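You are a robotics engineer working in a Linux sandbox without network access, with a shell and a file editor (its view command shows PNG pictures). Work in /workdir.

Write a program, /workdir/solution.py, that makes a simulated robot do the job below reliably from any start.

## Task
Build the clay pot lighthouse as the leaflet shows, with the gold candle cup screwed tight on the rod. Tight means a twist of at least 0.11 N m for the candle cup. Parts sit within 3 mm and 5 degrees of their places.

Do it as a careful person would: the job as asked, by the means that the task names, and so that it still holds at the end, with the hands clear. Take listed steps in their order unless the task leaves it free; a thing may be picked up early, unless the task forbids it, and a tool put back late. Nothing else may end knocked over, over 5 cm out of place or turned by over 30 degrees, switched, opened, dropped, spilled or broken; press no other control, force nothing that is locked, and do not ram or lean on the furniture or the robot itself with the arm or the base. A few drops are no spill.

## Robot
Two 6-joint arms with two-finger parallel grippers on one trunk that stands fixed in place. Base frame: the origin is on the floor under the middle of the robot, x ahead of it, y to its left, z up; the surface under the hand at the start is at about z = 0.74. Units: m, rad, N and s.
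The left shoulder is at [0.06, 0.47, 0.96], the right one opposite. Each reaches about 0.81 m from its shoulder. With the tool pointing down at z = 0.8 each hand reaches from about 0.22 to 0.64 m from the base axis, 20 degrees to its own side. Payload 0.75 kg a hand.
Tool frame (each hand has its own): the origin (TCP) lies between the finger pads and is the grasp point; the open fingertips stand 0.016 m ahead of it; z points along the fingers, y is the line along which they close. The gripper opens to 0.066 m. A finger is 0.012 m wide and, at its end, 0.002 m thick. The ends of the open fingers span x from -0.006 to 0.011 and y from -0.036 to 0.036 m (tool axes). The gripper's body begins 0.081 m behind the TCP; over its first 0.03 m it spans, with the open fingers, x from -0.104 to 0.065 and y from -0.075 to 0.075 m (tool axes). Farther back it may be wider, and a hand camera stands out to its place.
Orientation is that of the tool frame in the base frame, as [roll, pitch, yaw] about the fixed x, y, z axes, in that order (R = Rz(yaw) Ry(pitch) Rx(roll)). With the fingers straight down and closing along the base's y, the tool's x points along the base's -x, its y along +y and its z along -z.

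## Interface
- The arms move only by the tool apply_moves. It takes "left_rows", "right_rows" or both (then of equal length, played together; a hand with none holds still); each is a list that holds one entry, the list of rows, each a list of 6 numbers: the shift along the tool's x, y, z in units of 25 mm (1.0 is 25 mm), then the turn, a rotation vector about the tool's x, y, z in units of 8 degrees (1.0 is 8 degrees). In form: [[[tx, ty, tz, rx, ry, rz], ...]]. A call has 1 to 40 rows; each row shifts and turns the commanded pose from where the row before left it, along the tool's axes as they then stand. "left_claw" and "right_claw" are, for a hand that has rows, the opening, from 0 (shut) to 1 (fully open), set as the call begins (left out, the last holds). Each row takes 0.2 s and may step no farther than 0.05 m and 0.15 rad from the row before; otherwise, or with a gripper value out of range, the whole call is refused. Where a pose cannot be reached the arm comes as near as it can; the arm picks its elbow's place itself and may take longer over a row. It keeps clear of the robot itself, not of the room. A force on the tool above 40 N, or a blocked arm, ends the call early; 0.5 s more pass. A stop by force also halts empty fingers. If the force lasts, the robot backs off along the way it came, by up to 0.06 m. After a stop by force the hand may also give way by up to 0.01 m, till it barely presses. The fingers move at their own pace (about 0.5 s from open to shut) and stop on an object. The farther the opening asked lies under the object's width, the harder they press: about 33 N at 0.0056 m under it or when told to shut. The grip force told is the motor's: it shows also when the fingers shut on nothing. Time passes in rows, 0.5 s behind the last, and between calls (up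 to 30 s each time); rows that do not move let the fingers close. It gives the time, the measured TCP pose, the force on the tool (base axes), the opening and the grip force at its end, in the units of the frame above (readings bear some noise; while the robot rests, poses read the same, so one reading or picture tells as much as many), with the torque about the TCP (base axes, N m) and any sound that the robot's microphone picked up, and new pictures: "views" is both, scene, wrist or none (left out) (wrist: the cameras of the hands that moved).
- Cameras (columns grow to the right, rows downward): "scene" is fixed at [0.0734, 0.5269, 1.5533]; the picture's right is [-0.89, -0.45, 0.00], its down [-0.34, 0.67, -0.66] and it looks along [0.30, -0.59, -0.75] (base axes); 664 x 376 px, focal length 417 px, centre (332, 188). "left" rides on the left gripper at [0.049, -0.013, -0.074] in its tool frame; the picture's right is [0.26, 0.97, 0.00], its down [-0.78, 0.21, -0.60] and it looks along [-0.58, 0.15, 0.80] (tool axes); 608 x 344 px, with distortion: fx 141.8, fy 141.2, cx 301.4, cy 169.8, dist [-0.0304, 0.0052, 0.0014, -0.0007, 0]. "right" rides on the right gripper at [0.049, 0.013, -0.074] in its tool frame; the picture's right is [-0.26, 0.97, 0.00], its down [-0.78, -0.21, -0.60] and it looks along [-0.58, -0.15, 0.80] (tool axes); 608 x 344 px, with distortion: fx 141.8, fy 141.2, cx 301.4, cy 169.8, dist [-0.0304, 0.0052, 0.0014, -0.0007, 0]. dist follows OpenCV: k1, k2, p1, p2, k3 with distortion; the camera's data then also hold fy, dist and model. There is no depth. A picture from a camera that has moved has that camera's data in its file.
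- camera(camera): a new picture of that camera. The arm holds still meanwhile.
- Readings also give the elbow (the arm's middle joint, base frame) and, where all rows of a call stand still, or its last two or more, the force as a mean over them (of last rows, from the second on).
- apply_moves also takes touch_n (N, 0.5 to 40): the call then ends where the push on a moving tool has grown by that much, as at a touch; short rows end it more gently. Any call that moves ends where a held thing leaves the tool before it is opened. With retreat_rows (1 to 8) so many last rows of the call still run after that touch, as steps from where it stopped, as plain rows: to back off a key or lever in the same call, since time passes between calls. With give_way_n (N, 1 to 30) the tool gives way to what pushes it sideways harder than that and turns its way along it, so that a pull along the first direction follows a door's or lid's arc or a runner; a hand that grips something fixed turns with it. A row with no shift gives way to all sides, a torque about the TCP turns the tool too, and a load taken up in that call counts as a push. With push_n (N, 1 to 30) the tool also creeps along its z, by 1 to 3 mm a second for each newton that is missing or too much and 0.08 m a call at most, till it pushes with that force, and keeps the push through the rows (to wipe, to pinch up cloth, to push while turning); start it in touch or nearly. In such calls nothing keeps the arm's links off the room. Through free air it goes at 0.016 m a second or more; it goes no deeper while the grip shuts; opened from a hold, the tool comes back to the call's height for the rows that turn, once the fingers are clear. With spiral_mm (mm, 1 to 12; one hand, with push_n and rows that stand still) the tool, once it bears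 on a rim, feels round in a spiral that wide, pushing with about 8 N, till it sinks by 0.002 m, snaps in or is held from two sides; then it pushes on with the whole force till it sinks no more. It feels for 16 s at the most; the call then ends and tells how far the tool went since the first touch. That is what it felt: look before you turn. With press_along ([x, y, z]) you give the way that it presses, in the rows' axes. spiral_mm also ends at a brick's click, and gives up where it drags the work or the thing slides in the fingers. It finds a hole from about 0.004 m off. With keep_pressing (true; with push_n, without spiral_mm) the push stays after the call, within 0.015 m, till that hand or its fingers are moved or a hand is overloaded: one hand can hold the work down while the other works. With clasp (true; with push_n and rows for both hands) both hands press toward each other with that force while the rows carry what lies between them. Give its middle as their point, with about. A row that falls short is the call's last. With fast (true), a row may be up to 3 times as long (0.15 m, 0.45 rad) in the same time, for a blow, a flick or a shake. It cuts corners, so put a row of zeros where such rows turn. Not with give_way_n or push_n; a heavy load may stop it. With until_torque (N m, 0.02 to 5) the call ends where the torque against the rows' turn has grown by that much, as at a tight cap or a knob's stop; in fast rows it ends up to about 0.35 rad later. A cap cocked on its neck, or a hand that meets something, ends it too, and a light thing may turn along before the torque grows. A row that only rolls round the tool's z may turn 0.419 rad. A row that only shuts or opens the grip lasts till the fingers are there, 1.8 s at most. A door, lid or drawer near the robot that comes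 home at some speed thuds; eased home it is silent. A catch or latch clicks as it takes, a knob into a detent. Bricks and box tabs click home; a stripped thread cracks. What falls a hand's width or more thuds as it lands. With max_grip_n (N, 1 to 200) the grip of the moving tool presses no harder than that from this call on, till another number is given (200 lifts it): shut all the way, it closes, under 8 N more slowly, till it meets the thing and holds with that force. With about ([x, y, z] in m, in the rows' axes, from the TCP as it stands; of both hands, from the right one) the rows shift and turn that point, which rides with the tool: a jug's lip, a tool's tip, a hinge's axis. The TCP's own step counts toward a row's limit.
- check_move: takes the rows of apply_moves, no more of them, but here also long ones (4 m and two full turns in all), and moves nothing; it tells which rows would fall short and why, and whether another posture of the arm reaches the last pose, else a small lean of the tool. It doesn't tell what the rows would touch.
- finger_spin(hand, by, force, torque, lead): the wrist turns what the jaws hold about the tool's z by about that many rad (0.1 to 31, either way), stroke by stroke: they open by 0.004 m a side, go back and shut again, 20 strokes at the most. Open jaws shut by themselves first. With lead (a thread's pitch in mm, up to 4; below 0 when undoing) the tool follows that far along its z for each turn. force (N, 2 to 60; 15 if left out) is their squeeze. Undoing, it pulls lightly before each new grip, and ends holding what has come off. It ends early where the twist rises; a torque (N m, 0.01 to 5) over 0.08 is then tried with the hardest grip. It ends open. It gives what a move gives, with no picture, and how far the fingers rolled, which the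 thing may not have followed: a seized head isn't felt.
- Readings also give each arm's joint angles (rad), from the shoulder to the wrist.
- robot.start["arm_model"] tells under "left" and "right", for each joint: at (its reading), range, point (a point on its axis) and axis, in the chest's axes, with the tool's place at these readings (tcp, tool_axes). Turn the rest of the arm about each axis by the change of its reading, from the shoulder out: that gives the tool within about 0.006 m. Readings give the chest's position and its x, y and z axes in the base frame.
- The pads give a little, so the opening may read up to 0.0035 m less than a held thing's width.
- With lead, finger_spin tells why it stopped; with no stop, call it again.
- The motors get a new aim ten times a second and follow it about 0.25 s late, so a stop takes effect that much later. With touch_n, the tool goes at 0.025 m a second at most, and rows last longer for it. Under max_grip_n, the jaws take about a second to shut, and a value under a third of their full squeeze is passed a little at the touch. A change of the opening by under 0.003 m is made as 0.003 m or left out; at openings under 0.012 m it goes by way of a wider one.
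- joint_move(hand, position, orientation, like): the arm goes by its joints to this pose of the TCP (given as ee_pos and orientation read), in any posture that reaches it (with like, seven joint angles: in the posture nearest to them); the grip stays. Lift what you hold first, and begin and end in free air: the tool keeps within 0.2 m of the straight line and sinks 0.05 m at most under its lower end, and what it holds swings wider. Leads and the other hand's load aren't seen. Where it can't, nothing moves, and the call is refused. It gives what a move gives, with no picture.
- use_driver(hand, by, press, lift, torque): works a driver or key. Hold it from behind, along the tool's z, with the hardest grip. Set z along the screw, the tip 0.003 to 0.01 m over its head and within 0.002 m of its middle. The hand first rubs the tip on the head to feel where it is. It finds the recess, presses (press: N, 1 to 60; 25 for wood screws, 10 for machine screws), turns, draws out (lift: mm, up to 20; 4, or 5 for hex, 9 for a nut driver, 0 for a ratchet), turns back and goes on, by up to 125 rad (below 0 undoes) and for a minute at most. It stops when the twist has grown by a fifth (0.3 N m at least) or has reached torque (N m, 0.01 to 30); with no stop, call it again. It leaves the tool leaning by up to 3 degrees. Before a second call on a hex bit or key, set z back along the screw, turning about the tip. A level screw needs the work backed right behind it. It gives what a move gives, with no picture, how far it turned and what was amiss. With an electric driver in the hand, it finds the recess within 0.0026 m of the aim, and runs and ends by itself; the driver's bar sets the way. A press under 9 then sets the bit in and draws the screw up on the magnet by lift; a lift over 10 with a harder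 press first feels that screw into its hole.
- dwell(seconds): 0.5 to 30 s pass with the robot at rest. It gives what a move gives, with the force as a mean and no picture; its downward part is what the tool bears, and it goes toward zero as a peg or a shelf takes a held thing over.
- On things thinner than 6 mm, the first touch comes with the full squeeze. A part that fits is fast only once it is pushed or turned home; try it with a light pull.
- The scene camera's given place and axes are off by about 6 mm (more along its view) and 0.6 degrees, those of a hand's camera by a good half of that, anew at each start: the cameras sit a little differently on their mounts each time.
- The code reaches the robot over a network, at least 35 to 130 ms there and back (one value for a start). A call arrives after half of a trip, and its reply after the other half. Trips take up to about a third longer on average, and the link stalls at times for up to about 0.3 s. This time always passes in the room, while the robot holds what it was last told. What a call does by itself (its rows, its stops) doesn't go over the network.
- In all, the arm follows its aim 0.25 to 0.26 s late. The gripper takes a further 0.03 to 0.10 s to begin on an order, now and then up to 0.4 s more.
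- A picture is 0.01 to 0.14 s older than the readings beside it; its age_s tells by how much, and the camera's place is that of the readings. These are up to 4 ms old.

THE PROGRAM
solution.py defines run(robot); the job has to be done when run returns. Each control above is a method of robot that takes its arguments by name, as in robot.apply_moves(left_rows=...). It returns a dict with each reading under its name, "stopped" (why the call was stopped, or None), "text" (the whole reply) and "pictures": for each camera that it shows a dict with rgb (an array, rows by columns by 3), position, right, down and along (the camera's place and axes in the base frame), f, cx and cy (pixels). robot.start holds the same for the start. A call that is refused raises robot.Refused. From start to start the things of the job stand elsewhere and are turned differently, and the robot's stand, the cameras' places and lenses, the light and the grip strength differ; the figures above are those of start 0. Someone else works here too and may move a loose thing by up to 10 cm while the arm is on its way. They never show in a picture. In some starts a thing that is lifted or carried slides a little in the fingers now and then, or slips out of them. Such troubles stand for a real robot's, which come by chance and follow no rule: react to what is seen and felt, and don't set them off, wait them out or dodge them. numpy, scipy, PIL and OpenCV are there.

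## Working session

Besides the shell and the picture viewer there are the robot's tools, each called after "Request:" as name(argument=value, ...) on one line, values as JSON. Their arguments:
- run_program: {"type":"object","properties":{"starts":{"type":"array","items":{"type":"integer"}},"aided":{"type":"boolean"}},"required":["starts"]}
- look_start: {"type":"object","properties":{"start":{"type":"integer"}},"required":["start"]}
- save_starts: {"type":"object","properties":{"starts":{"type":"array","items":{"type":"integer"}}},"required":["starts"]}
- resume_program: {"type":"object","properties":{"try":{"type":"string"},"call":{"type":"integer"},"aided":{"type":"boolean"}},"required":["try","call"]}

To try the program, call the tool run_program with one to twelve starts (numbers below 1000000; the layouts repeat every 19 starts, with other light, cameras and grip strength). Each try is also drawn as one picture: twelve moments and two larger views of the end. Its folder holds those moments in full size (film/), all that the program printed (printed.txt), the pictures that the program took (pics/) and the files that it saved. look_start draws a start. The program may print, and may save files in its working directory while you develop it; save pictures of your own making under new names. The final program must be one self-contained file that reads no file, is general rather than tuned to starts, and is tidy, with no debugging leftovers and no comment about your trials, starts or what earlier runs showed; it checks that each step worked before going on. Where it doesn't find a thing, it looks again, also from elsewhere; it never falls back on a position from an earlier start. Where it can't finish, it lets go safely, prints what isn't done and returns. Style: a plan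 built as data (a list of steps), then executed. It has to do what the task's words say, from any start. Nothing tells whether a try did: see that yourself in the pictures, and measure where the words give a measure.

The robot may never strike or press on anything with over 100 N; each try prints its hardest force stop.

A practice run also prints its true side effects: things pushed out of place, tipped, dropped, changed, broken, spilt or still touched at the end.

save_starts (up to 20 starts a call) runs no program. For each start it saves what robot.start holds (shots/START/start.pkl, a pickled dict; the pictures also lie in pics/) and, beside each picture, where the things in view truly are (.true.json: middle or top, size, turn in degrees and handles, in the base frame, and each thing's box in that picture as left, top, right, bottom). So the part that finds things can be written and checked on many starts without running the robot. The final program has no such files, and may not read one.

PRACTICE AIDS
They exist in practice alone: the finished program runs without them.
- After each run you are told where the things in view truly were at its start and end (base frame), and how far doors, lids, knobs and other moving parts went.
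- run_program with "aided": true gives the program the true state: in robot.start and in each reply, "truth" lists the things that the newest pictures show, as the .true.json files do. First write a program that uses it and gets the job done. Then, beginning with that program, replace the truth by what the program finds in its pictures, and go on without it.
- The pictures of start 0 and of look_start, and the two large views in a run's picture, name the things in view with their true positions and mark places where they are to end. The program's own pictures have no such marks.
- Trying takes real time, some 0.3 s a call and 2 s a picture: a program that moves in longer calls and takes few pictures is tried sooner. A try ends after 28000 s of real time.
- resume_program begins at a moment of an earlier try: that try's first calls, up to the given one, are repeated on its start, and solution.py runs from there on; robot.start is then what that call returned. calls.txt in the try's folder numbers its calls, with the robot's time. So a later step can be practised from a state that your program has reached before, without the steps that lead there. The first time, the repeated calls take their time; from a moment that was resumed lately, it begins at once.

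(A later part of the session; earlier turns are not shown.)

```bash
cd /workdir; ls; wc -l src/*.py; cat src/h_plan.py src/i_build.py
```

```text
__pycache__
dev
montage.py
pics
runs
shots
solution.py
src
start0
tmp
  114 src/a_geom.py
  108 src/b_parts.py
  144 src/c_arm.py
  242 src/d_view.py
  264 src/e_map.py
  226 src/e_search.py
  139 src/f_move.py
  122 src/g_room.py
  176 src/h_plan.py
  507 src/i_build.py
   43 src/j_run.py
 2085 total


# ---------------------------------------------------------------- choosing grasps and places

@dataclass
class Grip:
    """How a part is held: the fingertips' height over its foot and its width there, in mm, and the squeeze."""
    tip: float
    width: float
    force: float


GRIPS = {"base": Grip(110, 5.5, 30), "red": Grip(46, 49, 12), "white": Grip(34, 43, 12), "blue": Grip(27, 38.4, 12),
         "saucer": Grip(4.8, 58.6, 12), "cup": Grip(15, 42.3, 12), "candle": Grip(11.5, 37.4, 12),
         "tube": Grip(45, 50.3, 8), "roof": Grip(30, 16.4, 12)}
FINGERTIPS = np.array([2.5, 0, 16]) * MM
LEANS = np.array([0, 5, 10, 15, 20, 25, 30, 36]) * DEG
STEEP_LEANS = np.array([-10, 43, 50, 58, 66]) * DEG
PICK_TURNS = np.array([0, 15, -15, 30, -30, 50, -50, 70, -70, 90, -90, 115, -115]) * DEG
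ALL_TURNS = np.arange(-180, 180, 12) * DEG
PLACE_TURNS = PICK_TURNS[:7]
RELEASE = 0.016
UPRIGHT_REACH = 0.55


@dataclass
class Way:
    """An arm, its tool's pose in a part's frame, and the azimuth from which it comes."""
    score: float = -np.inf
    arm: Arm = None
    grasp: Pose = None
    azimuth: float = 0.0

    def tool(self, stand):
        return upright(stand.p, stand.axis) @ Pose(np.zeros(3), rot_z(self.azimuth)) @ self.grasp


def grasp_of(thing, lean):
    """The planned grasp, by the middle of the fingertips."""
    R = tool_axes(0, lean)
    return Pose(GRIPS[thing.name].tip * MM * UP - R @ FINGERTIPS, R)


def grasp_in_hand(thing):
    grasp = thing.pose.inverse()
    return Pose(np.zeros(3), rot_z(np.arctan2(grasp.R[0, 1], grasp.R[1, 1]))) @ grasp


def comfort(room, poses, width):
    """How well an arm does at the worst of these poses, by its room to spare and its joints' range."""
    worst = np.inf
    for pose in poses:
        q = room.arm.solve(pose)
        if q is None:
            return -np.inf
        about, floor = room.gaps(q, width)
        if about < 2.5 * MM or floor < 0.8 * MM:
            return -np.inf
        slack = np.minimum(q - JOINT_LOW, JOINT_HIGH - q).min()
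        worst = min(worst, min(about / 0.012, 1) + np.sqrt(min(slack / 0.4, 1)) - 0.25 * abs(q[3]))
    return worst


def best_way(room, grasp, stands, turns, width):
    ways = [Way(0, room.arm, grasp, room.arm.bearing(stands[0].p) + turn) for turn in turns]
    for way, turn in zip(ways, turns):
        way.score = comfort(room, map(way.tool, stands), width) - 0.1 * abs(turn)
    return max(ways, key=lambda way: way.score)


def headroom(thing, pose):
    """How far the hand has to rise from its grasp to be over a thing."""
    return pose(thing.shape.hull)[:, 2].max() - pose([0, 0, GRIPS[thing.name].tip * MM])[2]


def pick_stands(thing, pose):
    """A thing where it lies and where it is once lifted."""
    return [pose, pose.shifted(max(headroom(thing, pose) + 0.045, 0.07) * UP)]


class Planner:
    """Finds ways to take one thing up and to set it down."""

    def __init__(self, world, thing):
        self.world, self.thing = world, thing
        self.rooms = {arm.name: Room(world, arm, postures=[], skip=[thing]) for arm in world.arms}

    def picks(self, pose):
        tilted = angle(pose.axis, UP) > 25 * DEG
        leans = np.r_[LEANS, STEEP_LEANS] if tilted else LEANS
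        ways, stands = [], pick_stands(self.thing, pose)
        for room, lean in itertools.product(self.rooms.values(), leans):
            way = best_way(room, grasp_of(self.thing, lean), stands, ALL_TURNS if tilted else PICK_TURNS, FULL_OPENING)
            way.score -= 0.5 * abs(lean - 15 * DEG)
            ways += [way] * bool(np.isfinite(way.score))
        return ways

    def place(self, arm, grasp, stands):
        width = min(GRIPS[self.thing.name].width * MM + RELEASE, FULL_OPENING)
        return best_way(self.rooms[arm.name], grasp, stands, PLACE_TURNS, width)

    def transfer(self, picks, stands):
        """The best of the picks after which the thing can be taken through these stands, and its score."""
        best = (-np.inf, None)
        for pick in picks:
            scores = pick.score, self.place(pick.arm, pick.grasp, stands).score
            best = max(best, (0.6 * min(scores) + 0.2 * sum(scores), pick), key=lambda entry: entry[0])
        return best

    def free_spots(self, shunned=()):
        """Spots on the board with room for the thing and a hand, those that both arms reach best first."""
        world, radius = self.world, self.thing.shape.radius
        spots = board_grid(world, radius + 0.02, 0.02)
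        room = np.full(len(spots), 0.06)
        for other in world.known():
            if other is not self.thing and not other.holder:
                need = 0.09 if other is world.base else other.shape.radius + 0.02
                room = np.minimum(room, distances(spots, other.middle()) - radius - need)
        for p in shunned:
            room = np.minimum(room, distances(spots, p) - radius - 0.1)
        reach = np.max([distances(spots, arm.shoulder) for arm in world.arms], 0)
        order = [i for i in np.argsort(reach - 2 * room) if room[i] > 0]
        kept = []
        for i in order:
            if all(length(spots[i] - spot) > 0.035 for spot in kept):
                kept.append(spots[i])
        return kept

    def relay(self, picks, stands=None, shunned=()):
        """A pick and a spot to set the thing down on, from which it can be taken on through the stands."""
        best = (-np.inf, None, None)
        for spot in self.free_spots(shunned):
            onward = self.transfer(self.picks(upright(spot)), stands)[0] if stands else np.inf
            if onward > best[0]:
                score, pick = self.transfer(picks, pick_stands(self.thing, upright(spot)))
                best = max(best, (min(score, onward), pick, spot), key=lambda entry: entry[0])
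            if best[0] > 1.5:
                break
        return best


def board_grid(world, margin, step):
    """Points on the free stretch of the board, that far from its edges, the leaflet and the robot's stand."""
    xs = np.arange(margin - BOARD_HALF[0], LEAFLET_FOOT - margin, step)
    ys = np.arange(margin - BOARD_HALF[1], BOARD_HALF[1] - margin, step)
    points = world.board(np.array([(x, y, 0) for x in xs for y in ys]))
    return points[points[:, 0] > 0.225 + margin]


def crowding(world, sites):
    """For each loose part, by how much it lies too near these sites of the base."""
    return {thing: thing.shape.radius + 0.078 - distances(sites, thing.middle())
            for thing in world.known() if thing not in world.tower() and not thing.holder}


def choose_site(world):
    """A place near the base's own at which a hand reaches the rod's top from straight above."""
    sites = board_grid(world, 0.072, 0.008)
    reach = np.array([distances(sites, arm.shoulder) for arm in world.arms])
    cost = (14 * distances(sites, world.base.where().p) + 30 * np.maximum(reach.min(0) - 0.515, 0)
            + 15 * np.maximum(reach.max(0) - 0.61, 0))
    for lack in crowding(world, sites).values():
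        cost += 1.0 * (lack > -3 * MM) + 15 * np.clip(lack + 0.03, 0, 0.03)
    return sites[np.argmin(cost + 100 * (reach.min(0) > UPRIGHT_REACH - 0.012))]


def lookout(world, arm, target, postures):
    """Readings at which a hand's camera sees a point from the side, clear of the other arm's postures."""
    room, ahead = Room(world, arm, postures), np.array([-np.sin(44 * DEG), 0, np.cos(44 * DEG)])
    choices = itertools.product((0.19, 0.21, 0.235, 0.26, 0.3), (42, 35, 28, 20, 12), PLACE_TURNS[:5])
    for far, lean, turn in sorted(choices, key=lambda c: c[0] - 0.0015 * c[1] + 0.04 * abs(c[2])):
        R = tool_axes(arm.bearing(target) + turn, lean * DEG)
        q = arm.solve(Pose(target - R @ (arm.mount.p * [1, 0, 1] + far * ahead), R))
        if q is not None and room.gap(q) > 0.025:
            return q
    raise Halt("there is no place to watch from")


# ---------------------------------------------------------------- doing the steps

@dataclass
class Fit:
    """Where a part goes, in mm: its mouth has to pass the gate on the part that guides it, and its foot
    comes to rest at the seat over the base's foot. Play is how far it usually is off the axis then.
    A loose part has so much room there that the hand has to centre it."""
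    part: str
    guide: str
    gate: float
    mouth: float
    seat: float
    play: float
    loose: bool = False


# For each round of looking about: how far ahead and how far to their own sides the left and right hands go.
STATIONS = [((0.31, 0.28), (0.31, 0.10)), ((0.42, 0.30), (0.42, 0.10)),
            ((0.42, 0.10), (0.42, 0.36)), ((0.31, 0.10), (0.31, 0.36))]
PECKS = [np.zeros(3)] * 2 + [r * MM * heading(a + r) for r in (0.9, 1.7) for a in np.array([0, 2, 4, 1, 3, 5]) * np.pi / 3]
HOVER = 6 * MM
ROLL_RANGE = 2.66
# Twists as the wrist reads them, its own friction included: the cup bears on its seat, is tight, needs no more.
BITE_TWIST, TIGHT_TWIST, FULL_TWIST = 0.11, 0.165, 0.23


def has_slipped(thing):
    return thing.holder.width < (GRIPS[thing.name].width - 3) * MM * 0.7


class Builder:
    def __init__(self, robot):
        self.driver = Driver(robot)
        self.arms = self.driver.arms
        self.world = World(self.arms)
        self.things = self.world.things
        self.first_pictures = robot.start["pictures"]
        self.views, self.turned, self.tight = {}, 0.0, False

    # Looking

    def look(self, arms, things=None):
        """Follows things in new pictures of these hands. Gives those that were seen."""
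        pictures, seen = self.driver.pictures(arms), set()
        self.views = {}
        for arm in arms:
            for thing in self.world.held(arm):
                self.world.loosen([thing], 0.1 * MM, 0.2 * DEG)
        for arm in arms:
            view = self.views[arm.name] = self.world.open_view(pictures[arm.name], arm)
            for thing in sorted(things or self.world.known(),
                                key=lambda t: (t.holder is not arm, angle(t.middle() - view.pose.p, view.pose.axis))):
                if track(self.world, view, thing):
                    seen.add(thing)
        return seen

    def visit(self, arm, ahead, aside):
        room = Room(self.world, arm)
        for height, lean in itertools.product((0.98, 1.03, 1.08), (ahead * 70 - 14, 22)):
            q = arm.solve(Pose(np.array([ahead, -aside * arm.sign, height]), tool_axes(0, lean * DEG)))
            if q is not None and room.gap(q) > 0.03:
                return self.travel(arm, q)

    def survey(self):
        """Finds every thing whose place isn't known, looking again from elsewhere and for any posture."""
        for offset in (0, 0.05, -0.04):
            missing = [thing for thing in self.things.values() if thing.pose is None and not thing.built]
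            if not missing:
                return
            shots = []
            for stations in STATIONS:
                for arm, (ahead, aside) in sorted(zip(self.arms, stations), key=lambda entry: -entry[1][1]):
                    self.visit(arm, ahead + offset / 2, aside + offset)
                pictures = self.driver.pictures(self.arms)
                shots += [(arm, pictures[arm.name], [(a.q, a.width) for a in self.arms]) for arm in self.arms]
            if self.world.board is None:
                for arm in self.arms:
                    calibrate_mount(arm, [self.first_pictures[arm.name]] + [shot[1] for shot in shots if shot[0] is arm])
            map_out(self.world, shots)
            for thing in missing:
                thing.upset |= thing.pose is None and offset != 0
        missing = [thing.name for thing in self.things.values() if thing.pose is None]
        if missing:
            raise Halt("nowhere in sight: " + ", ".join(missing))

    def lose(self, thing, reason, upset=True):
        self.world.forget(thing)
        thing.upset |= upset
        raise Halt(f"the {thing.name} {reason}")

    # Moving

    def travel(self, arm, goal, **options):
        q = arm.solve(goal) if isinstance(goal, Pose) else goal
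        route = None if q is None else Room(self.world, arm).route(q)
        if route is None:
            raise Halt(f"the {arm.name} arm finds no way")
        self.driver.sweep(arm, route, 0.07 if self.world.held(arm) else 0.11, **options)

    def park(self, arm):
        pose = Pose(np.array([0.33, -0.36 * arm.sign, 1.02]), tool_axes(0, 8 * DEG))
        if length(arm.true_pose().p - pose.p) > 0.03:
            self.travel(arm, pose)

    def withdraw(self, arm):
        """Draws open fingers back from what stands between them."""
        pose = arm.true_pose()
        back = -pose.axis * 0.05
        for way in (back, back - 0.02 * heading(arm.bearing(pose.p)), back / 2):
            if arm.solve(pose.shifted(way)) is not None:
                return self.driver.glide(arm, pose.shifted(way), claw=FULL_OPENING)

    def close_in(self, arm, goal, sideways=1 * MM, upways=1.2 * MM):
        self.driver.glide(arm, goal, 0.006)
        self.driver.trim(arm, arm.true_pose()(FINGERTIPS), goal(FINGERTIPS), sideways, upways)

    # Taking up and setting down

    def approach(self, thing, way):
        """Brings the open hand over a thing. Tells whether it still lies as it did when the way was chosen."""
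        arm, planned = way.arm, thing.pose
        self.park(self.world.other(arm))
        self.travel(arm, way.tool(pick_stands(thing, planned)[1]), claw=FULL_OPENING)
        seen = thing in self.look([arm])
        if not seen or thing.upset or self.world.on_edge(thing.shape, thing.middle()):
            seen = refind(self.world, self.views[arm.name], thing) or seen
        if not seen:
            self.lose(thing, "is not where it was", upset=False)
        return self.still_suits(thing, way, planned)

    def still_suits(self, thing, way, planned):
        room = Room(self.world, way.arm, skip=[thing])
        return (length(thing.pose.p - planned.p) < 0.03 and angle(thing.pose.axis, planned.axis) < 12 * DEG
                and np.isfinite(comfort(room, [way.tool(thing.pose)], FULL_OPENING)))

    def pick(self, thing, way):
        """Takes a thing up. Tells whether it did; if not, the thing needs another way."""
        if not self.approach(thing, way):
            return False
        arm, grip, planned = way.arm, GRIPS[thing.name], thing.pose
        for rise in (headroom(thing, planned) + 0.012, 0):
            before = thing.pose
            self.close_in(arm, way.tool(thing.pose).shifted(rise * UP), upways=(3 if rise else 1.2) * MM)
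            seen = self.look([arm], None if rise else [thing])
            if thing.missed or not self.still_suits(thing, way, planned) or not rise and length(thing.pose.p - before.p) > 5 * MM:
< truncated lines 347-403 >
...4 if goal > foot[2] else 0.002)
            if goal == foot[2] or thing.point(0)[2] > height - 1 * MM:
                break
        self.driver.dip(arm, lambda: thing.point(0), foot[2] + 0.5 * MM, foot[2] + 4 * MM)

    def release(self, thing):
        arm, pose = thing.holder, thing.where()
        arm.burden = 0.0
        self.driver.relax(arm)
        self.driver.claw(arm, arm.width + RELEASE)
        self.world.put(thing, pose, spread(2 * MM, 2 * DEG))

    def set_down(self, thing, spot):
        arm = thing.holder
        stands = pick_stands(thing, upright(spot))
        azimuth = self.placing(thing, stands)
        self.travel(arm, self.carrying(thing, stands[1].p, azimuth))
        self.check_hold(thing)
        room = Room(self.world, arm)
        if room.gaps(arm.solve(self.carrying(thing, spot, azimuth)), arm.width)[0] < 3 * MM:
            raise Halt("something is in the way")
        self.driver.glide(arm, self.carrying(thing, spot + 0.014 * UP, azimuth), 0.008)
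        self.check_hold(thing)
        self.lower(thing, spot - 1 * MM * UP, azimuth)
        self.release(thing)
        self.world.lay(thing, upright(spot), 2.5 * MM)
        thing.upset = False
        self.withdraw(arm)
        if thing not in self.look([arm]):
            self.lose(thing, "does not stand where it was set down")

    def put_aside(self, thing, stands=None, shunned=()):
        """Moves a thing to a free spot on the board."""
        planner = Planner(self.world, thing)
        picks = [Way(2, thing.holder, grasp_in_hand(thing))] if thing.holder else planner.picks(thing.pose)
        _, pick, spot = planner.relay(picks, stands, shunned)
        if pick is None:
            _, pick, spot = planner.relay(picks, shunned=shunned)
        if pick is None and thing.holder:
            raise Halt(f"the {thing.name} finds no place")
        if pick is None:
            self.lose(thing, "cannot be reached", upset=False)
        if thing.holder or self.pick(thing, pick):
            self.set_down(thing, spot)

    def fetch(self, thing, stands):
        """Ends with the thing in a hand that can take it through the stands, if need be by way of a free spot."""
        for _ in range(8):
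            planner = Planner(self.world, thing)
            if thing.holder:
                if np.isfinite(planner.place(thing.holder, grasp_in_hand(thing), stands()).score):
                    return
            else:
                score, pick = planner.transfer(planner.picks(thing.pose), stands())
                if score > 0.9:
                    self.pick(thing, pick)
                    continue
            self.put_aside(thing, stands())
        raise Halt(f"the {thing.name} could not be taken up")

    # The steps

    def site(self):
        """Puts the base where a hand can turn the cup from straight above."""
        world, base = self.world, self.world.base
        if len(world.tower()) > 1:
            return
        for _ in range(8):
            if not base.holder and min(distances(base.pose.p, arm.shoulder) for arm in self.arms) < UPRIGHT_REACH:
                return
            for thing in world.known():
                if thing.holder and thing is not base:
                    self.put_aside(thing)
            site = choose_site(world)
            crowd = [thing for thing, lack in crowding(world, site).items() if lack > 0]
            if crowd and not base.holder:
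                self.put_aside(crowd[0], shunned=[site])
            else:
                self.fetch(base, lambda: pick_stands(base, upright(site)))
                self.set_down(base, site)
        raise Halt("the base finds no place")

    def watch(self, arm, target, postures):
        """Brings a hand's camera beside the tower, clear of the other arm's postures."""
        before = self.world.base.pose.p
        self.travel(arm, lookout(self.world, arm, target, postures))
        if not self.look([arm]) & set(self.world.tower()):
            self.lose(self.world.base, "is not in sight", upset=False)
        if length(self.world.base.pose.p - before) > 0.015:
            raise Halt("the tower has moved")

    def mount(self, fit):
        world, thing, guide = self.world, self.things[fit.part], self.things[fit.guide]
        if thing.built or self.has_fallen_home(fit):
            return

        def stands():
            return [upright(world.base.point(fit.seat * MM)), upright(np.r_[world.base.pose.p[:2], world.top() + 0.028])]

        self.fetch(thing, stands)
        arm, watcher = thing.holder, world.other(thing.holder)
        azimuth = self.placing(thing, stands())
        postures = [arm.solve(self.carrying(thing, stand.p, azimuth)) for stand in stands()]
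        self.travel(arm, postures[1])
        self.watch(watcher, guide.point((fit.gate - fit.mouth / 2) * MM), postures)
        self.check_hold(thing, [watcher])
        self.enter(thing, fit, azimuth)
        if fit.loose:
            self.centre(thing, fit)
        else:
            with contextlib.suppress(Halt):
                self.lower(thing, self.aim_point(fit, fit.seat * MM), azimuth)
        self.release(thing)
        self.withdraw(arm)
        if not self.is_seated(fit, watcher):
            raise Halt(f"the {thing.name} does not sit at its place")

    def aim_point(self, fit, height):
        """The point at a height on which a part is aimed: on its guide's axis, or near it toward the rod's."""
        on_rod, on_guide = self.world.base.point(height), self.things[fit.guide].point(fit.gate * MM)
        return np.r_[on_guide[:2] + (on_rod - on_guide)[:2] * (0.7 if fit.loose else 0), on_rod[2]]

    def enter(self, thing, fit, azimuth):
        """Gets the mouth of a held part past its gate: aims by both cameras, dips, and aims anew where it is blocked."""
        arm, driver, world = thing.holder, self.driver, self.world
        near = [thing] + world.tower()

        def gate():
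            return self.aim_point(fit, self.things[fit.guide].point(fit.gate * MM)[2] - world.base.pose.p[2])

        def mouth():
            return thing.point(fit.mouth * MM)

        def fall():
            way = arm.point_jacobian(mouth())[:, 1]
            return way / -way[2]

        depth = min(5 * MM, 0.55 * (gate()[2] - world.base.point((fit.seat + fit.mouth) * MM)[2]))
        for hover in (0.02, 0.008):
            if mouth()[2] > gate()[2] + hover + 3 * MM:
                driver.glide(arm, self.carrying(thing, gate() + (hover - fit.mouth * MM) * UP, azimuth), 0.005)
                if hover > 0.01:
                    self.check_hold(thing, [world.other(arm)], near)
        for peck in PECKS:
            driver.relax(arm)
            for looks in range(3):
                self.check_hold(thing, [world.other(arm)], near)
                height = mouth()[2] - gate()[2]
                goal = gate() + peck - fall() * (height if 3 * MM < height < 10 * MM else HOVER)
                if length(goal - mouth()) < 0.5 * fit.play * MM + looks * 0.15 * MM:
                    break
                driver.trim(arm, mouth(), goal, 0.5 * fit.play * MM, 2.5 * MM)
            if driver.dip(arm, mouth, gate()[2] - depth, gate()[2] + 2.5 * MM):
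                self.check_hold(thing, [world.other(arm)], near)
                if mouth()[2] < gate()[2] - depth + 1 * MM:
                    return
            driver.trim(arm, mouth(), mouth() - fall() * (gate()[2] + HOVER - mouth()[2]), 2 * MM, 2 * MM)
            world.loosen(world.tower(), np.array([1, 1, 0]) * MM)
        raise Halt(f"the {thing.name} does not go onto the {fit.guide}")

    def centre(self, thing, fit):
        """Brings a held part onto the rod's axis, just over its seat."""
        arm = thing.holder
        for tries in range(6):
            goal = self.world.base.point((fit.seat + 1.5) * MM)
            error = goal - thing.point(0)
            if length(error[:2]) < (0.8 + 0.15 * tries) * MM and error[2] > -2.5 * MM:
                return
            self.driver.trim(arm, thing.point(0), goal, 0.6 * MM, 1.3 * MM)
            self.check_hold(thing, [self.world.other(arm)], [thing] + self.world.tower())

    def is_seated(self, fit, watcher):
        """Looks from the side whether a part sits level at its place, and counts it to the tower if so."""
        world, thing = self.world, self.things[fit.part]
        world.loosen(world.tower(), np.array([1.5, 1.5, 0]) * MM)
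        for part in world.tower()[1:]:
            world.loosen([part], np.array([0.3, 0.3, 0.1]) * MM, 0.2 * DEG)
        world.put(thing, upright(world.base.point(fit.seat * MM)), spread(np.array([2.5, 2.5, 1]) * MM, 0.7 * DEG))
        thing.seat = fit.seat * MM
        thing.upset = thing not in self.look([watcher], world.tower())
        self.look([world.other(watcher)], world.tower())
        off = thing.middle() - world.base.point(fit.seat * MM + thing.shape.height / 2)
        if thing.upset or length(off[:2]) > (2.2 if fit.loose else 5) * MM or abs(off[2]) > 3 * MM:
            thing.seat = None
            return False
        world.tie(thing, fit.seat * MM, fit.play * MM)
        return True

    def has_fallen_home(self, fit):
        """Looks from both sides whether a part that was lost over the tower sits at its place."""
        world, thing = self.world, self.things[fit.part]
        pose = thing.pose
        if thing.holder or not thing.upset or not world.on_tower(thing, pose):
            return False
        for watcher in self.arms:
            self.park(world.other(watcher))
            self.watch(watcher, world.base.point(fit.seat * MM), None)
            if self.is_seated(fit, watcher):
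                return True
        thing.upset = True
        world.lay(thing, pose, 0.01)
        return False

    def centre_on(self, arm, cup, height):
        """Brings the axis about which the open hand rolls onto that of the cup, its fingertips to a height."""
        for _ in range(5):
            if not self.look(self.arms, self.world.tower()):
                self.lose(self.world.base, "is not in sight", upset=False)
            goal, flange = np.r_[cup.pose.p[:2], self.world.base.pose.p[2] + height], arm.flange()
            tip = flange(FINGERTIPS * UP)
            if angle(flange.axis, -UP) > 1.5 * DEG:
                upend = Pose(goal, swing(flange.axis, -UP)) @ Pose(-tip, np.eye(3))
                self.driver.glide(arm, upend @ arm.true_pose(), 0.003)
                tip = arm.flange()(FINGERTIPS * UP)
            elif length((goal - tip)[:2]) < 1.2 * MM and abs((goal - tip)[2]) < 2.5 * MM:
                return
            self.driver.trim(arm, tip, goal, 0.7 * MM, 1.5 * MM)

    def stroke(self, arm, cup, height):
        """Grips the cup and turns it clockwise as far as the wrist goes. Once the cup bites, the hand presses
        more and more, so that the base keeps its hold on the board. Tells whether the cup is tight."""
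        driver, world = self.driver, self.world
        driver.roll(arm, -ROLL_RANGE)
        self.centre_on(arm, cup, height)
        driver.relax(arm)
        driver.claw(arm, 0, max_grip_n=25)
        if abs(arm.width - GRIPS["cup"].width * MM) > 3 * MM:
            raise Halt("the fingers missed the cup")
        command, roll, twists, bites = arm.command(), -ROLL_RANGE, [0, 0, 0], 0
        while (roll < ROLL_RANGE - 0.1 and bites < 14 and np.mean(twists[-2:]) < FULL_TWIST
               and arm.flange()(FINGERTIPS * UP)[2] > world.base.pose.p[2] + height - 5 * MM):
            bites += twists[-1] > BITE_TWIST
            roll += 0.14 if twists[-1] > BITE_TWIST else 0.28
            driver.play(arm, [np.r_[command[:5] + np.eye(5)[1] * (0.015 + 0.003 * bites), arm.sign * roll]])
            twists.append(arm.twist)
        self.turned += roll + ROLL_RANGE
        driver.relax(arm)
        driver.claw(arm, FULL_OPENING)
        world.loosen([cup], np.array([0.1, 0.1, 1]) * MM, 0.1 * DEG)
        world.loosen(world.tower(), np.array([2, 2, 0]) * MM)
        self.look(self.arms, world.tower())
        return np.mean(twists[-2:]) >= FULL_TWIST or bites >= 8 and np.mean(twists[-4:]) > TIGHT_TWIST

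    def screw(self, fit):
        if self.tight:
            return
        world, cup = self.world, self.things[fit.part]
        arm = min(self.arms, key=lambda arm: distances(cup.pose.p, arm.shoulder))
        way = Way(0, arm, grasp_of(cup, 0), arm.bearing(cup.pose.p))
        self.park(world.other(arm))
        self.travel(arm, way.tool(upright(cup.pose.p + 0.035 * UP)), claw=FULL_OPENING)
        q = arm.solve(way.tool(upright(world.base.point(fit.seat * MM))))
        self.watch(world.other(arm), cup.pose.p, [np.r_[q[:5], roll] for roll in np.linspace(-3, 3, 13)])
        self.look([arm], world.tower())
        self.close_in(arm, way.tool(upright(cup.pose.p)), 2 * MM, 2 * MM)
        for _ in range(14):
            if self.stroke(arm, cup, (fit.seat + 16.5) * MM) and (
                    self.turned > 5 * 2 * np.pi or cup.pose.p[2] < world.base.point((fit.seat + 2.5) * MM)[2]):
                break
        else:
            raise Halt("the cup does not get tight")
        world.tie(cup, fit.seat * MM, fit.play * MM)
        self.withdraw(arm)
        self.tight = True

    def finish(self):
        for arm in self.arms:
            self.park(arm)

    def recover(self, halt):
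        """Gets both hands into free air after a step has halted, and looks for what is missing nearby."""
        world = self.world
        for arm in self.arms:
            if arm.adrift:
                self.driver.anchor(arm)
            for thing in world.held(arm):
                pose = thing.where()
                if has_slipped(thing) or "left the tool" in str(halt):
                    world.forget(thing)
                    thing.upset, arm.burden = True, 0.0
                    if world.on_tower(thing, pose):
                        world.lay(thing, pose, 0.01)
                elif world.on_tower(thing, pose):
                    self.lift_off(thing)
            if not world.held(arm):
                self.driver.relax(arm)
                self.driver.claw(arm, FULL_OPENING)
                if world.base.pose is None or Room(world, arm).gap(arm.q) < 0.03:
                    self.withdraw(arm)
        missing = [thing for thing in self.things.values() if thing.pose is None and thing.upset]
        if missing and world.board is not None:
            self.look(self.arms)
            for thing in missing:
                if not any(refind(world, view, thing, FAIR_MARK + 0.25) for view in self.views.values()):
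                    world.forget(thing)

    def give_up(self):
        """Sets down what the hands hold and draws them back, as far as that can be done."""
        for arm in self.arms:
            with contextlib.suppress(Halt):
                for thing in self.world.held(arm):
                    self.put_aside(thing)
            with contextlib.suppress(Halt):
                self.park(arm)
```

```bash
cd /workdir; cat src/j_run.py src/f_move.py src/g_room.py
```

```text
# ---------------------------------------------------------------- the plan

ROD_TOP = 161.5
PLAN = [
    ("find the parts", Builder.survey),
    ("set up the base", Builder.site),
    ("put on the red pot", Builder.mount, Fit("red", "base", ROD_TOP, 52.5, 20, 0.9)),
    ("put on the white pot", Builder.mount, Fit("white", "base", ROD_TOP, 44.5, 68, 0.9)),
    ("put on the blue pot", Builder.mount, Fit("blue", "base", ROD_TOP, 36.5, 108, 0.9)),
    ("put on the saucer", Builder.mount, Fit("saucer", "base", ROD_TOP, 0, 148, 0.7)),
    ("start the cup on the rod", Builder.mount, Fit("cup", "base", ROD_TOP, 0, 158, 0.6)),
    ("screw the cup tight", Builder.screw, Fit("cup", "base", ROD_TOP, 0, 152, 0.3)),
    ("put the candle in the cup", Builder.mount, Fit("candle", "cup", 23.3, 0, 168.5, 0.9)),
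    ("put the tube over the candle", Builder.mount, Fit("tube", "cup", 23.3, 0, 152, 1.2)),
    ("put the roof on the tube", Builder.mount, Fit("roof", "tube", 61.2, 0, 205.7, 1.5, loose=True)),
    ("draw the hands back", Builder.finish),
]
ATTEMPTS = 6


def run(robot):
    """Works through the plan. After a halt it begins anew; a step that is done already passes at once."""
    builder, halts, halt = Builder(robot), Counter(), None
    pending = PLAN
    while max(halts.values(), default=0) < ATTEMPTS:
        try:
            if halt:
                builder.recover(halt)
            for number, (_, action, *arguments) in enumerate(PLAN):
                pending = PLAN[number:]
                action(builder, *arguments)
            print("The lighthouse is built.")
            return
        except Halt as trouble:
            halt = trouble
            halts[pending[0][0]] += 1
            print(f"Could not {pending[0][0]}: {halt}")
    with contextlib.suppress(Halt):
        builder.recover(halt)
    builder.give_up()
    print("Not done:", "; ".join(step[0] for step in pending))


# ---------------------------------------------------------------- moving

STILL = np.zeros(6)


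class Driver:
    """Sends the arms along paths, making up for the friction in their joints."""

    def __init__(self, robot):
        self.robot = robot
        self.arms = [Arm(name, robot.start) for name in ("left", "right")]

    def call(self, control, **arguments):
        try:
            reply = getattr(self.robot, control)(**arguments)
        except self.robot.Refused as refusal:
            raise Halt(f"the robot refuses: {refusal}") from refusal
        for arm in self.arms:
            arm.take(reply)
        return reply

    def play(self, arm, commands, claw=None, **options):
        """Plays joint commands as rows. Halts if they don't run to their end."""
        if claw is not None:
            options[arm.name + "_claw"] = float(np.clip(claw / FULL_OPENING, 0, 1))
        rows, at = [], arm.aim
        for pose in map(arm.forward, commands):
            step = at.inverse() @ pose
            n = int(max(length(step.p) / 0.048, length(rotvec(step.R)) / 0.145)) + 1
            for k in range(n):
                step = at.inverse() @ at.nudged(at.to(pose) / (n - k))
                shift, turn = np.round(step.p, 4), np.round(rotvec(step.R), 4)
                at = at @ Pose(shift, rot(turn))
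                rows.append(([float(v) for v in (*(shift / 0.025), *(turn / (8 * DEG)))], at))
        for first in range(0, len(rows), 40):
            part = rows[first:first + 40]
            reply = self.call("apply_moves", **{arm.name + "_rows": [[row for row, _ in part]]}, **options)
            trouble = reply["stopped"] or next((key for key in reply if "out of reach" in key), None)
            if trouble:
                arm.aim, arm.adrift = arm.forward(arm.q), True
                raise Halt(trouble)
            arm.aim = part[-1][1]

    def anchor(self, arm, command=None):
        """Sets an arm's command outright, as rows only shift it; by default to one that leaves it relaxed."""
        aim = arm.forward(arm.q + arm.lag(arm.q, STILL) if command is None else command)
        with contextlib.suppress(Halt):
            self.call("joint_move", hand=arm.name, position=aim.p.tolist(), like=arm.joints,
                      orientation=Rotation.from_matrix(aim.R).as_euler("xyz").tolist())
            arm.aim, arm.adrift = aim, False

    def follow(self, arm, path, **options):
        """Leads the joints through a list of readings, each command ahead by the joint's lag."""
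        commands, before = [], arm.q
        lead = arm.command() - arm.q
        for q in path:
            going = abs(q - before) > 0.4e-3
            lead = np.where(going, arm.lag(q, np.sign(q - before)), lead)
            if not commands:
                commands.append(before + lead)
            before = np.where(going, q, before)
            commands.append(q + lead)
        self.play(arm, commands, **options)

    def glide(self, arm, goal, step=0.01, **options):
        """Takes the tool to a pose on the straight way."""
        start = arm.true_pose()
        twist = start.to(goal)
        n = int(max(length(twist[:3]) / step, length(twist[3:]) / (5 * step))) + 1
        path = [arm.solve(start.nudged(twist * (k + 1) / n)) for k in range(n)]
        if any(q is None for q in path):
            raise Halt("a pose is out of reach")
        self.follow(arm, path, **options)

    def sweep(self, arm, corners, speed, **options):
        """Goes through a list of readings on straight ways in joint space, easing to a stop."""
        path = [corners[0]] + [q for a, b in zip(corners, corners[1:]) for q in joint_line(a, b, speed)]
        ease = [path[-2] + share * (path[-1] - path[-2]) for share in (0.6, 0.88, 1)]
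        self.follow(arm, path[1:-1] + ease, **options)
        self.anchor(arm, arm.command())
        way = corners[-1] - corners[-2]
        if abs(way[1]) > 0.03 and not arm.burden:
            arm.slack += 0.3 * np.clip((arm.command() - arm.q - arm.lag(arm.q, np.sign(way)))[1], -0.01, 0.01)

    def trim(self, arm, point, goal, sideways, upways):
        """Brings a point that rides with the hand to a goal: its height by the shoulder, the rest by
        the wrist. As the joints stick and slip, each try is content with a little less."""
        local, start = arm.true_pose().inverse()(point), arm.q
        for tries in range(8):
            point = arm.true_pose()(local)
            error = goal - point
            joints = [3, 4, 1] if abs(error[2]) > upways else [3, 4]
            if len(joints) == 2 and length(error[:2]) < sideways + tries * 0.06 * MM:
                return
            step = np.zeros(6)
            step[joints] = np.linalg.solve(arm.point_jacobian(point)[:len(joints), joints], error[:len(joints)])
            command = arm.q + step + arm.lag(arm.q, np.sign(step) * [0, 0.8, 0, 1, 1, 0])
            command[[0, 2, 5]] = start[[0, 2, 5]]
            if step[1] * (arm.command() + step - command)[1] > 0:
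                command[1] = arm.command()[1] + step[1]
            self.play(arm, [command])

    def dip(self, arm, point, height, free):
        """Lowers the hand by its shoulder alone till a point is under a height. Tells whether it got there.
        While the point is above the free height it can meet nothing, so what holds it back there is friction."""
        rate = -arm.point_jacobian(point())[2, 1]
        usual = lag = arm.lag(arm.q, np.ones(6))[1]
        command = arm.command()
        command[1] = max(command[1], arm.q[1] + lag)
        while point()[2] > height:
            lead = command[1] - arm.q[1]
            if point()[2] > free:
                lag = np.clip(lead, lag, usual + 0.025)
            if (lead - lag) * rate > 7 * MM:
                return False
            step = np.clip(point()[2] - height + 1 * MM, 2 * MM, 4 * MM) / rate
            start, command = command, command + np.eye(6)[1] * step
            self.play(arm, np.linspace(start, command, 3))
        return True

    def relax(self, arm):
        """Sets the commands to the middle of the joints' friction, so that nothing creeps or presses."""
        self.play(arm, [arm.q + arm.lag(arm.q, STILL)])

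    def roll(self, arm, to):
        """Turns the wrist alone, to an angle that grows clockwise."""
        start = arm.command()
        end = np.r_[start[:5], arm.sign * to]
        self.play(arm, np.linspace(start, end, int(abs(end[5] - start[5]) / 0.14) + 2)[1:])

    def claw(self, arm, width, **options):
        self.play(arm, [arm.command()] * 5, claw=width, **options)

    def pictures(self, arms):
        """New pictures of these hands' cameras, taken at rest."""
        still = {arm.name + "_rows": [[[0.0] * 6]] for arm in arms}
        return self.call("apply_moves", views="wrist", **still)["pictures"]


# ---------------------------------------------------------------- keeping clear

# Balls (x, y, z, radius) that fill a finger, y counted from its pad, and the hand.
FINGER_BALLS = np.array([(-1, 1, 15, 1.5), (7.5, 1, 15, 1.5), (-4, 3, 2, 3), (8, 5, 2, 5), (-9, 6, -14, 5),
                         (10, 9, -14, 8), (-14, 11, -32, 9), (10, 14, -32, 14), (-13, 18, -56, 16),
                         (16, 18, -56, 18)]) * MM
HAND_BALLS = np.array([(x, y, -98, 19) for x in (-14, 14) for y in (-58, -29, 0, 29, 58)]
                      + [(49, 0, -76, 24), (45, 0, -104, 24), (-50, 0, -106, 26), (-80, 0, -106, 28),
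                         (0, 0, -128, 38), (0, 0, -164, 36), (0, 0, -200, 42)]) * MM


class Post:
    """An obstacle in the shape of a cylinder."""

    def __init__(self, pose, radius, height):
        self.pose, self.radius, self.height = pose, radius, height

    def distance(self, points):
        local = (points - self.pose.p) @ self.pose.R
        out = np.hypot(local[..., 0], local[..., 1]) - self.radius
        up = abs(local[..., 2] - self.height / 2) - self.height / 2
        return np.hypot(np.maximum(out, 0), np.maximum(up, 0)) + np.minimum(np.maximum(out, up), 0)


class Block:
    """An obstacle bounded by planes, each a point and an outward normal in the block's frame."""

    def __init__(self, pose, faces):
        points, normals = np.array(faces, float).transpose(1, 0, 2)
        self.normals = unit(normals) @ pose.R.T
        self.offsets = (pose(points) * self.normals).sum(1)

    def distance(self, points):
        return (points @ self.normals.T - self.offsets).max(-1)


def posts_of(thing):
    pose, shape = thing.where(), thing.shape
    return [Post(pose @ upright([0, 0, low]), radius, high - low) for radius, low, high in shape.posts]


class Room:
    """The obstacles that one arm has to keep clear of, with the other arm at the given readings."""

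    def __init__(self, world, arm, postures=None, skip=()):
        self.arm, other = arm, world.other(arm)
        board, origin = world.board or upright([0.45, 0, BOARD_TOP]), upright([0, 0, 0])
        (a, b), sides = BOARD_HALF, [((0, 0.21, 0), (0, 1, 0)), ((0, -0.21, 0), (0, -1, 0))]
        self.floor = [Block(origin, [((0, 0, TABLE_TOP), UP)]),
                      Block(board, [((0, 0, 0), UP), ((a, b, 0), (0, 1, 0)), ((-a, -b, 0), (-1, 0, 0)),
                                    ((-a, -b, 0), (0, -1, 0))])]
        self.solids = [Block(origin, [((0.2, 0, 0.835), UP), ((0.2, 0, 0.835), (1, 0, 0))]),
                       Block(board, [((0.075, 0, 0), (-0.265, 0, 0.193)), ((0, 0, 0.27), UP)] + sides)]
        for thing in world.known():
            if not thing.holder and thing not in skip:
                self.solids += posts_of(thing)
        self.load = [thing for thing in world.held(arm) if thing not in skip]
        self.rivals = [balls_of(other, q, FULL_OPENING, world.held(other))
                       for q in ([other.q] if postures is None else postures)]

    def gaps(self, q, width=FULL_OPENING):
        """The least distances of the arm, with its load, from anything that stands about and from the floor."""
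        centres, radii = balls_of(self.arm, q, width, self.load)
        about, floor = ([(solid.distance(centres) - radii).min() for solid in group] for group in (self.solids, self.floor))
        about += [(cdist(centres, others) - radii[:, None] - sizes).min() - 5 * MM for others, sizes in self.rivals]
        return min(about), min(floor)

    def gap(self, q):
        return min(self.gaps(q, self.arm.width if self.load else FULL_OPENING))

    def route(self, goal, margin=0.025):
        """Readings by which the arm gets to the goal through free air, or None."""
        arm = self.arm
        nodes = [arm.q, goal]
        for end in (arm.q, goal):
            pose = arm.true_pose(end)
            back = -heading(arm.bearing(pose.p))
            nodes += [arm.solve(pose.shifted(rise * UP + draw * back))
                      for rise, draw in ((0.04, 0), (0.09, 0.02), (0.15, 0.05), (0.02, 0.06), (0.08, 0.1))]
        for pan in np.linspace(arm.sign * arm.q[0], arm.sign * goal[0], 3):
            nodes += [arm.solve(Pose(arm.shoulder * [1, 1, 0] + far * heading(pan) + z * UP, tool_axes(pan, 15 * DEG)))
                      for far in (0.28, 0.38, 0.48) for z in (0.93, 1.02, 1.12)]
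        nodes = [q for q in nodes if q is not None]
        slack = [self.gap(q) for q in nodes[:2]]
        nodes = np.array(nodes[:2] + [q for q in nodes[2:] if self.gap(q) > min(margin, min(slack) + 5 * MM)])
        ends = [arm.true_pose(q).p for q in nodes[:2]]

        def free(a, b):
            for q in joint_line(nodes[a], nodes[b], 0.05):
                p = arm.true_pose(q).p
                if self.gap(q) < min(margin, *(g + 0.15 * length(p - e) - 2 * MM for g, e in zip(slack, ends))):
                    return False
            return True

        cost, checked = cdist(nodes * JOINT_PACE, nodes * JOINT_PACE) + 0.1, set()
        while True:
            total, before = dijkstra(cost, indices=1, return_predecessors=True)
            if not np.isfinite(total[0]):
                return None
            way = [0]
            while way[-1] != 1:
                way.append(before[way[-1]])
            for a, b in zip(way, way[1:]):
                if (a, b) not in checked and not free(a, b):
                    cost[a, b] = cost[b, a] = 0
                    break
                checked.add((a, b))
            else:
                return nodes[way]


def balls_of(arm, q, width, load):
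    """Centres and radii of balls that fill the arm and what it holds."""
    tool = arm.true_pose(q)
    elbow, wrist, _ = arm.chain(q)
    finger = FINGER_BALLS + [0, width / 2, 0, 0]
    balls = np.vstack([finger, finger * [1, -1, 1, 1], HAND_BALLS]
                      + [np.c_[thing.pose(thing.shape.hull), np.zeros(len(thing.shape.hull))] for thing in load])
    links = elbow + np.linspace(0, 0.85, 6)[:, None] * (wrist - elbow)
    return np.vstack([tool(balls[:, :3]), links]), np.r_[balls[:, 3], np.full(len(links), 0.045)]
```

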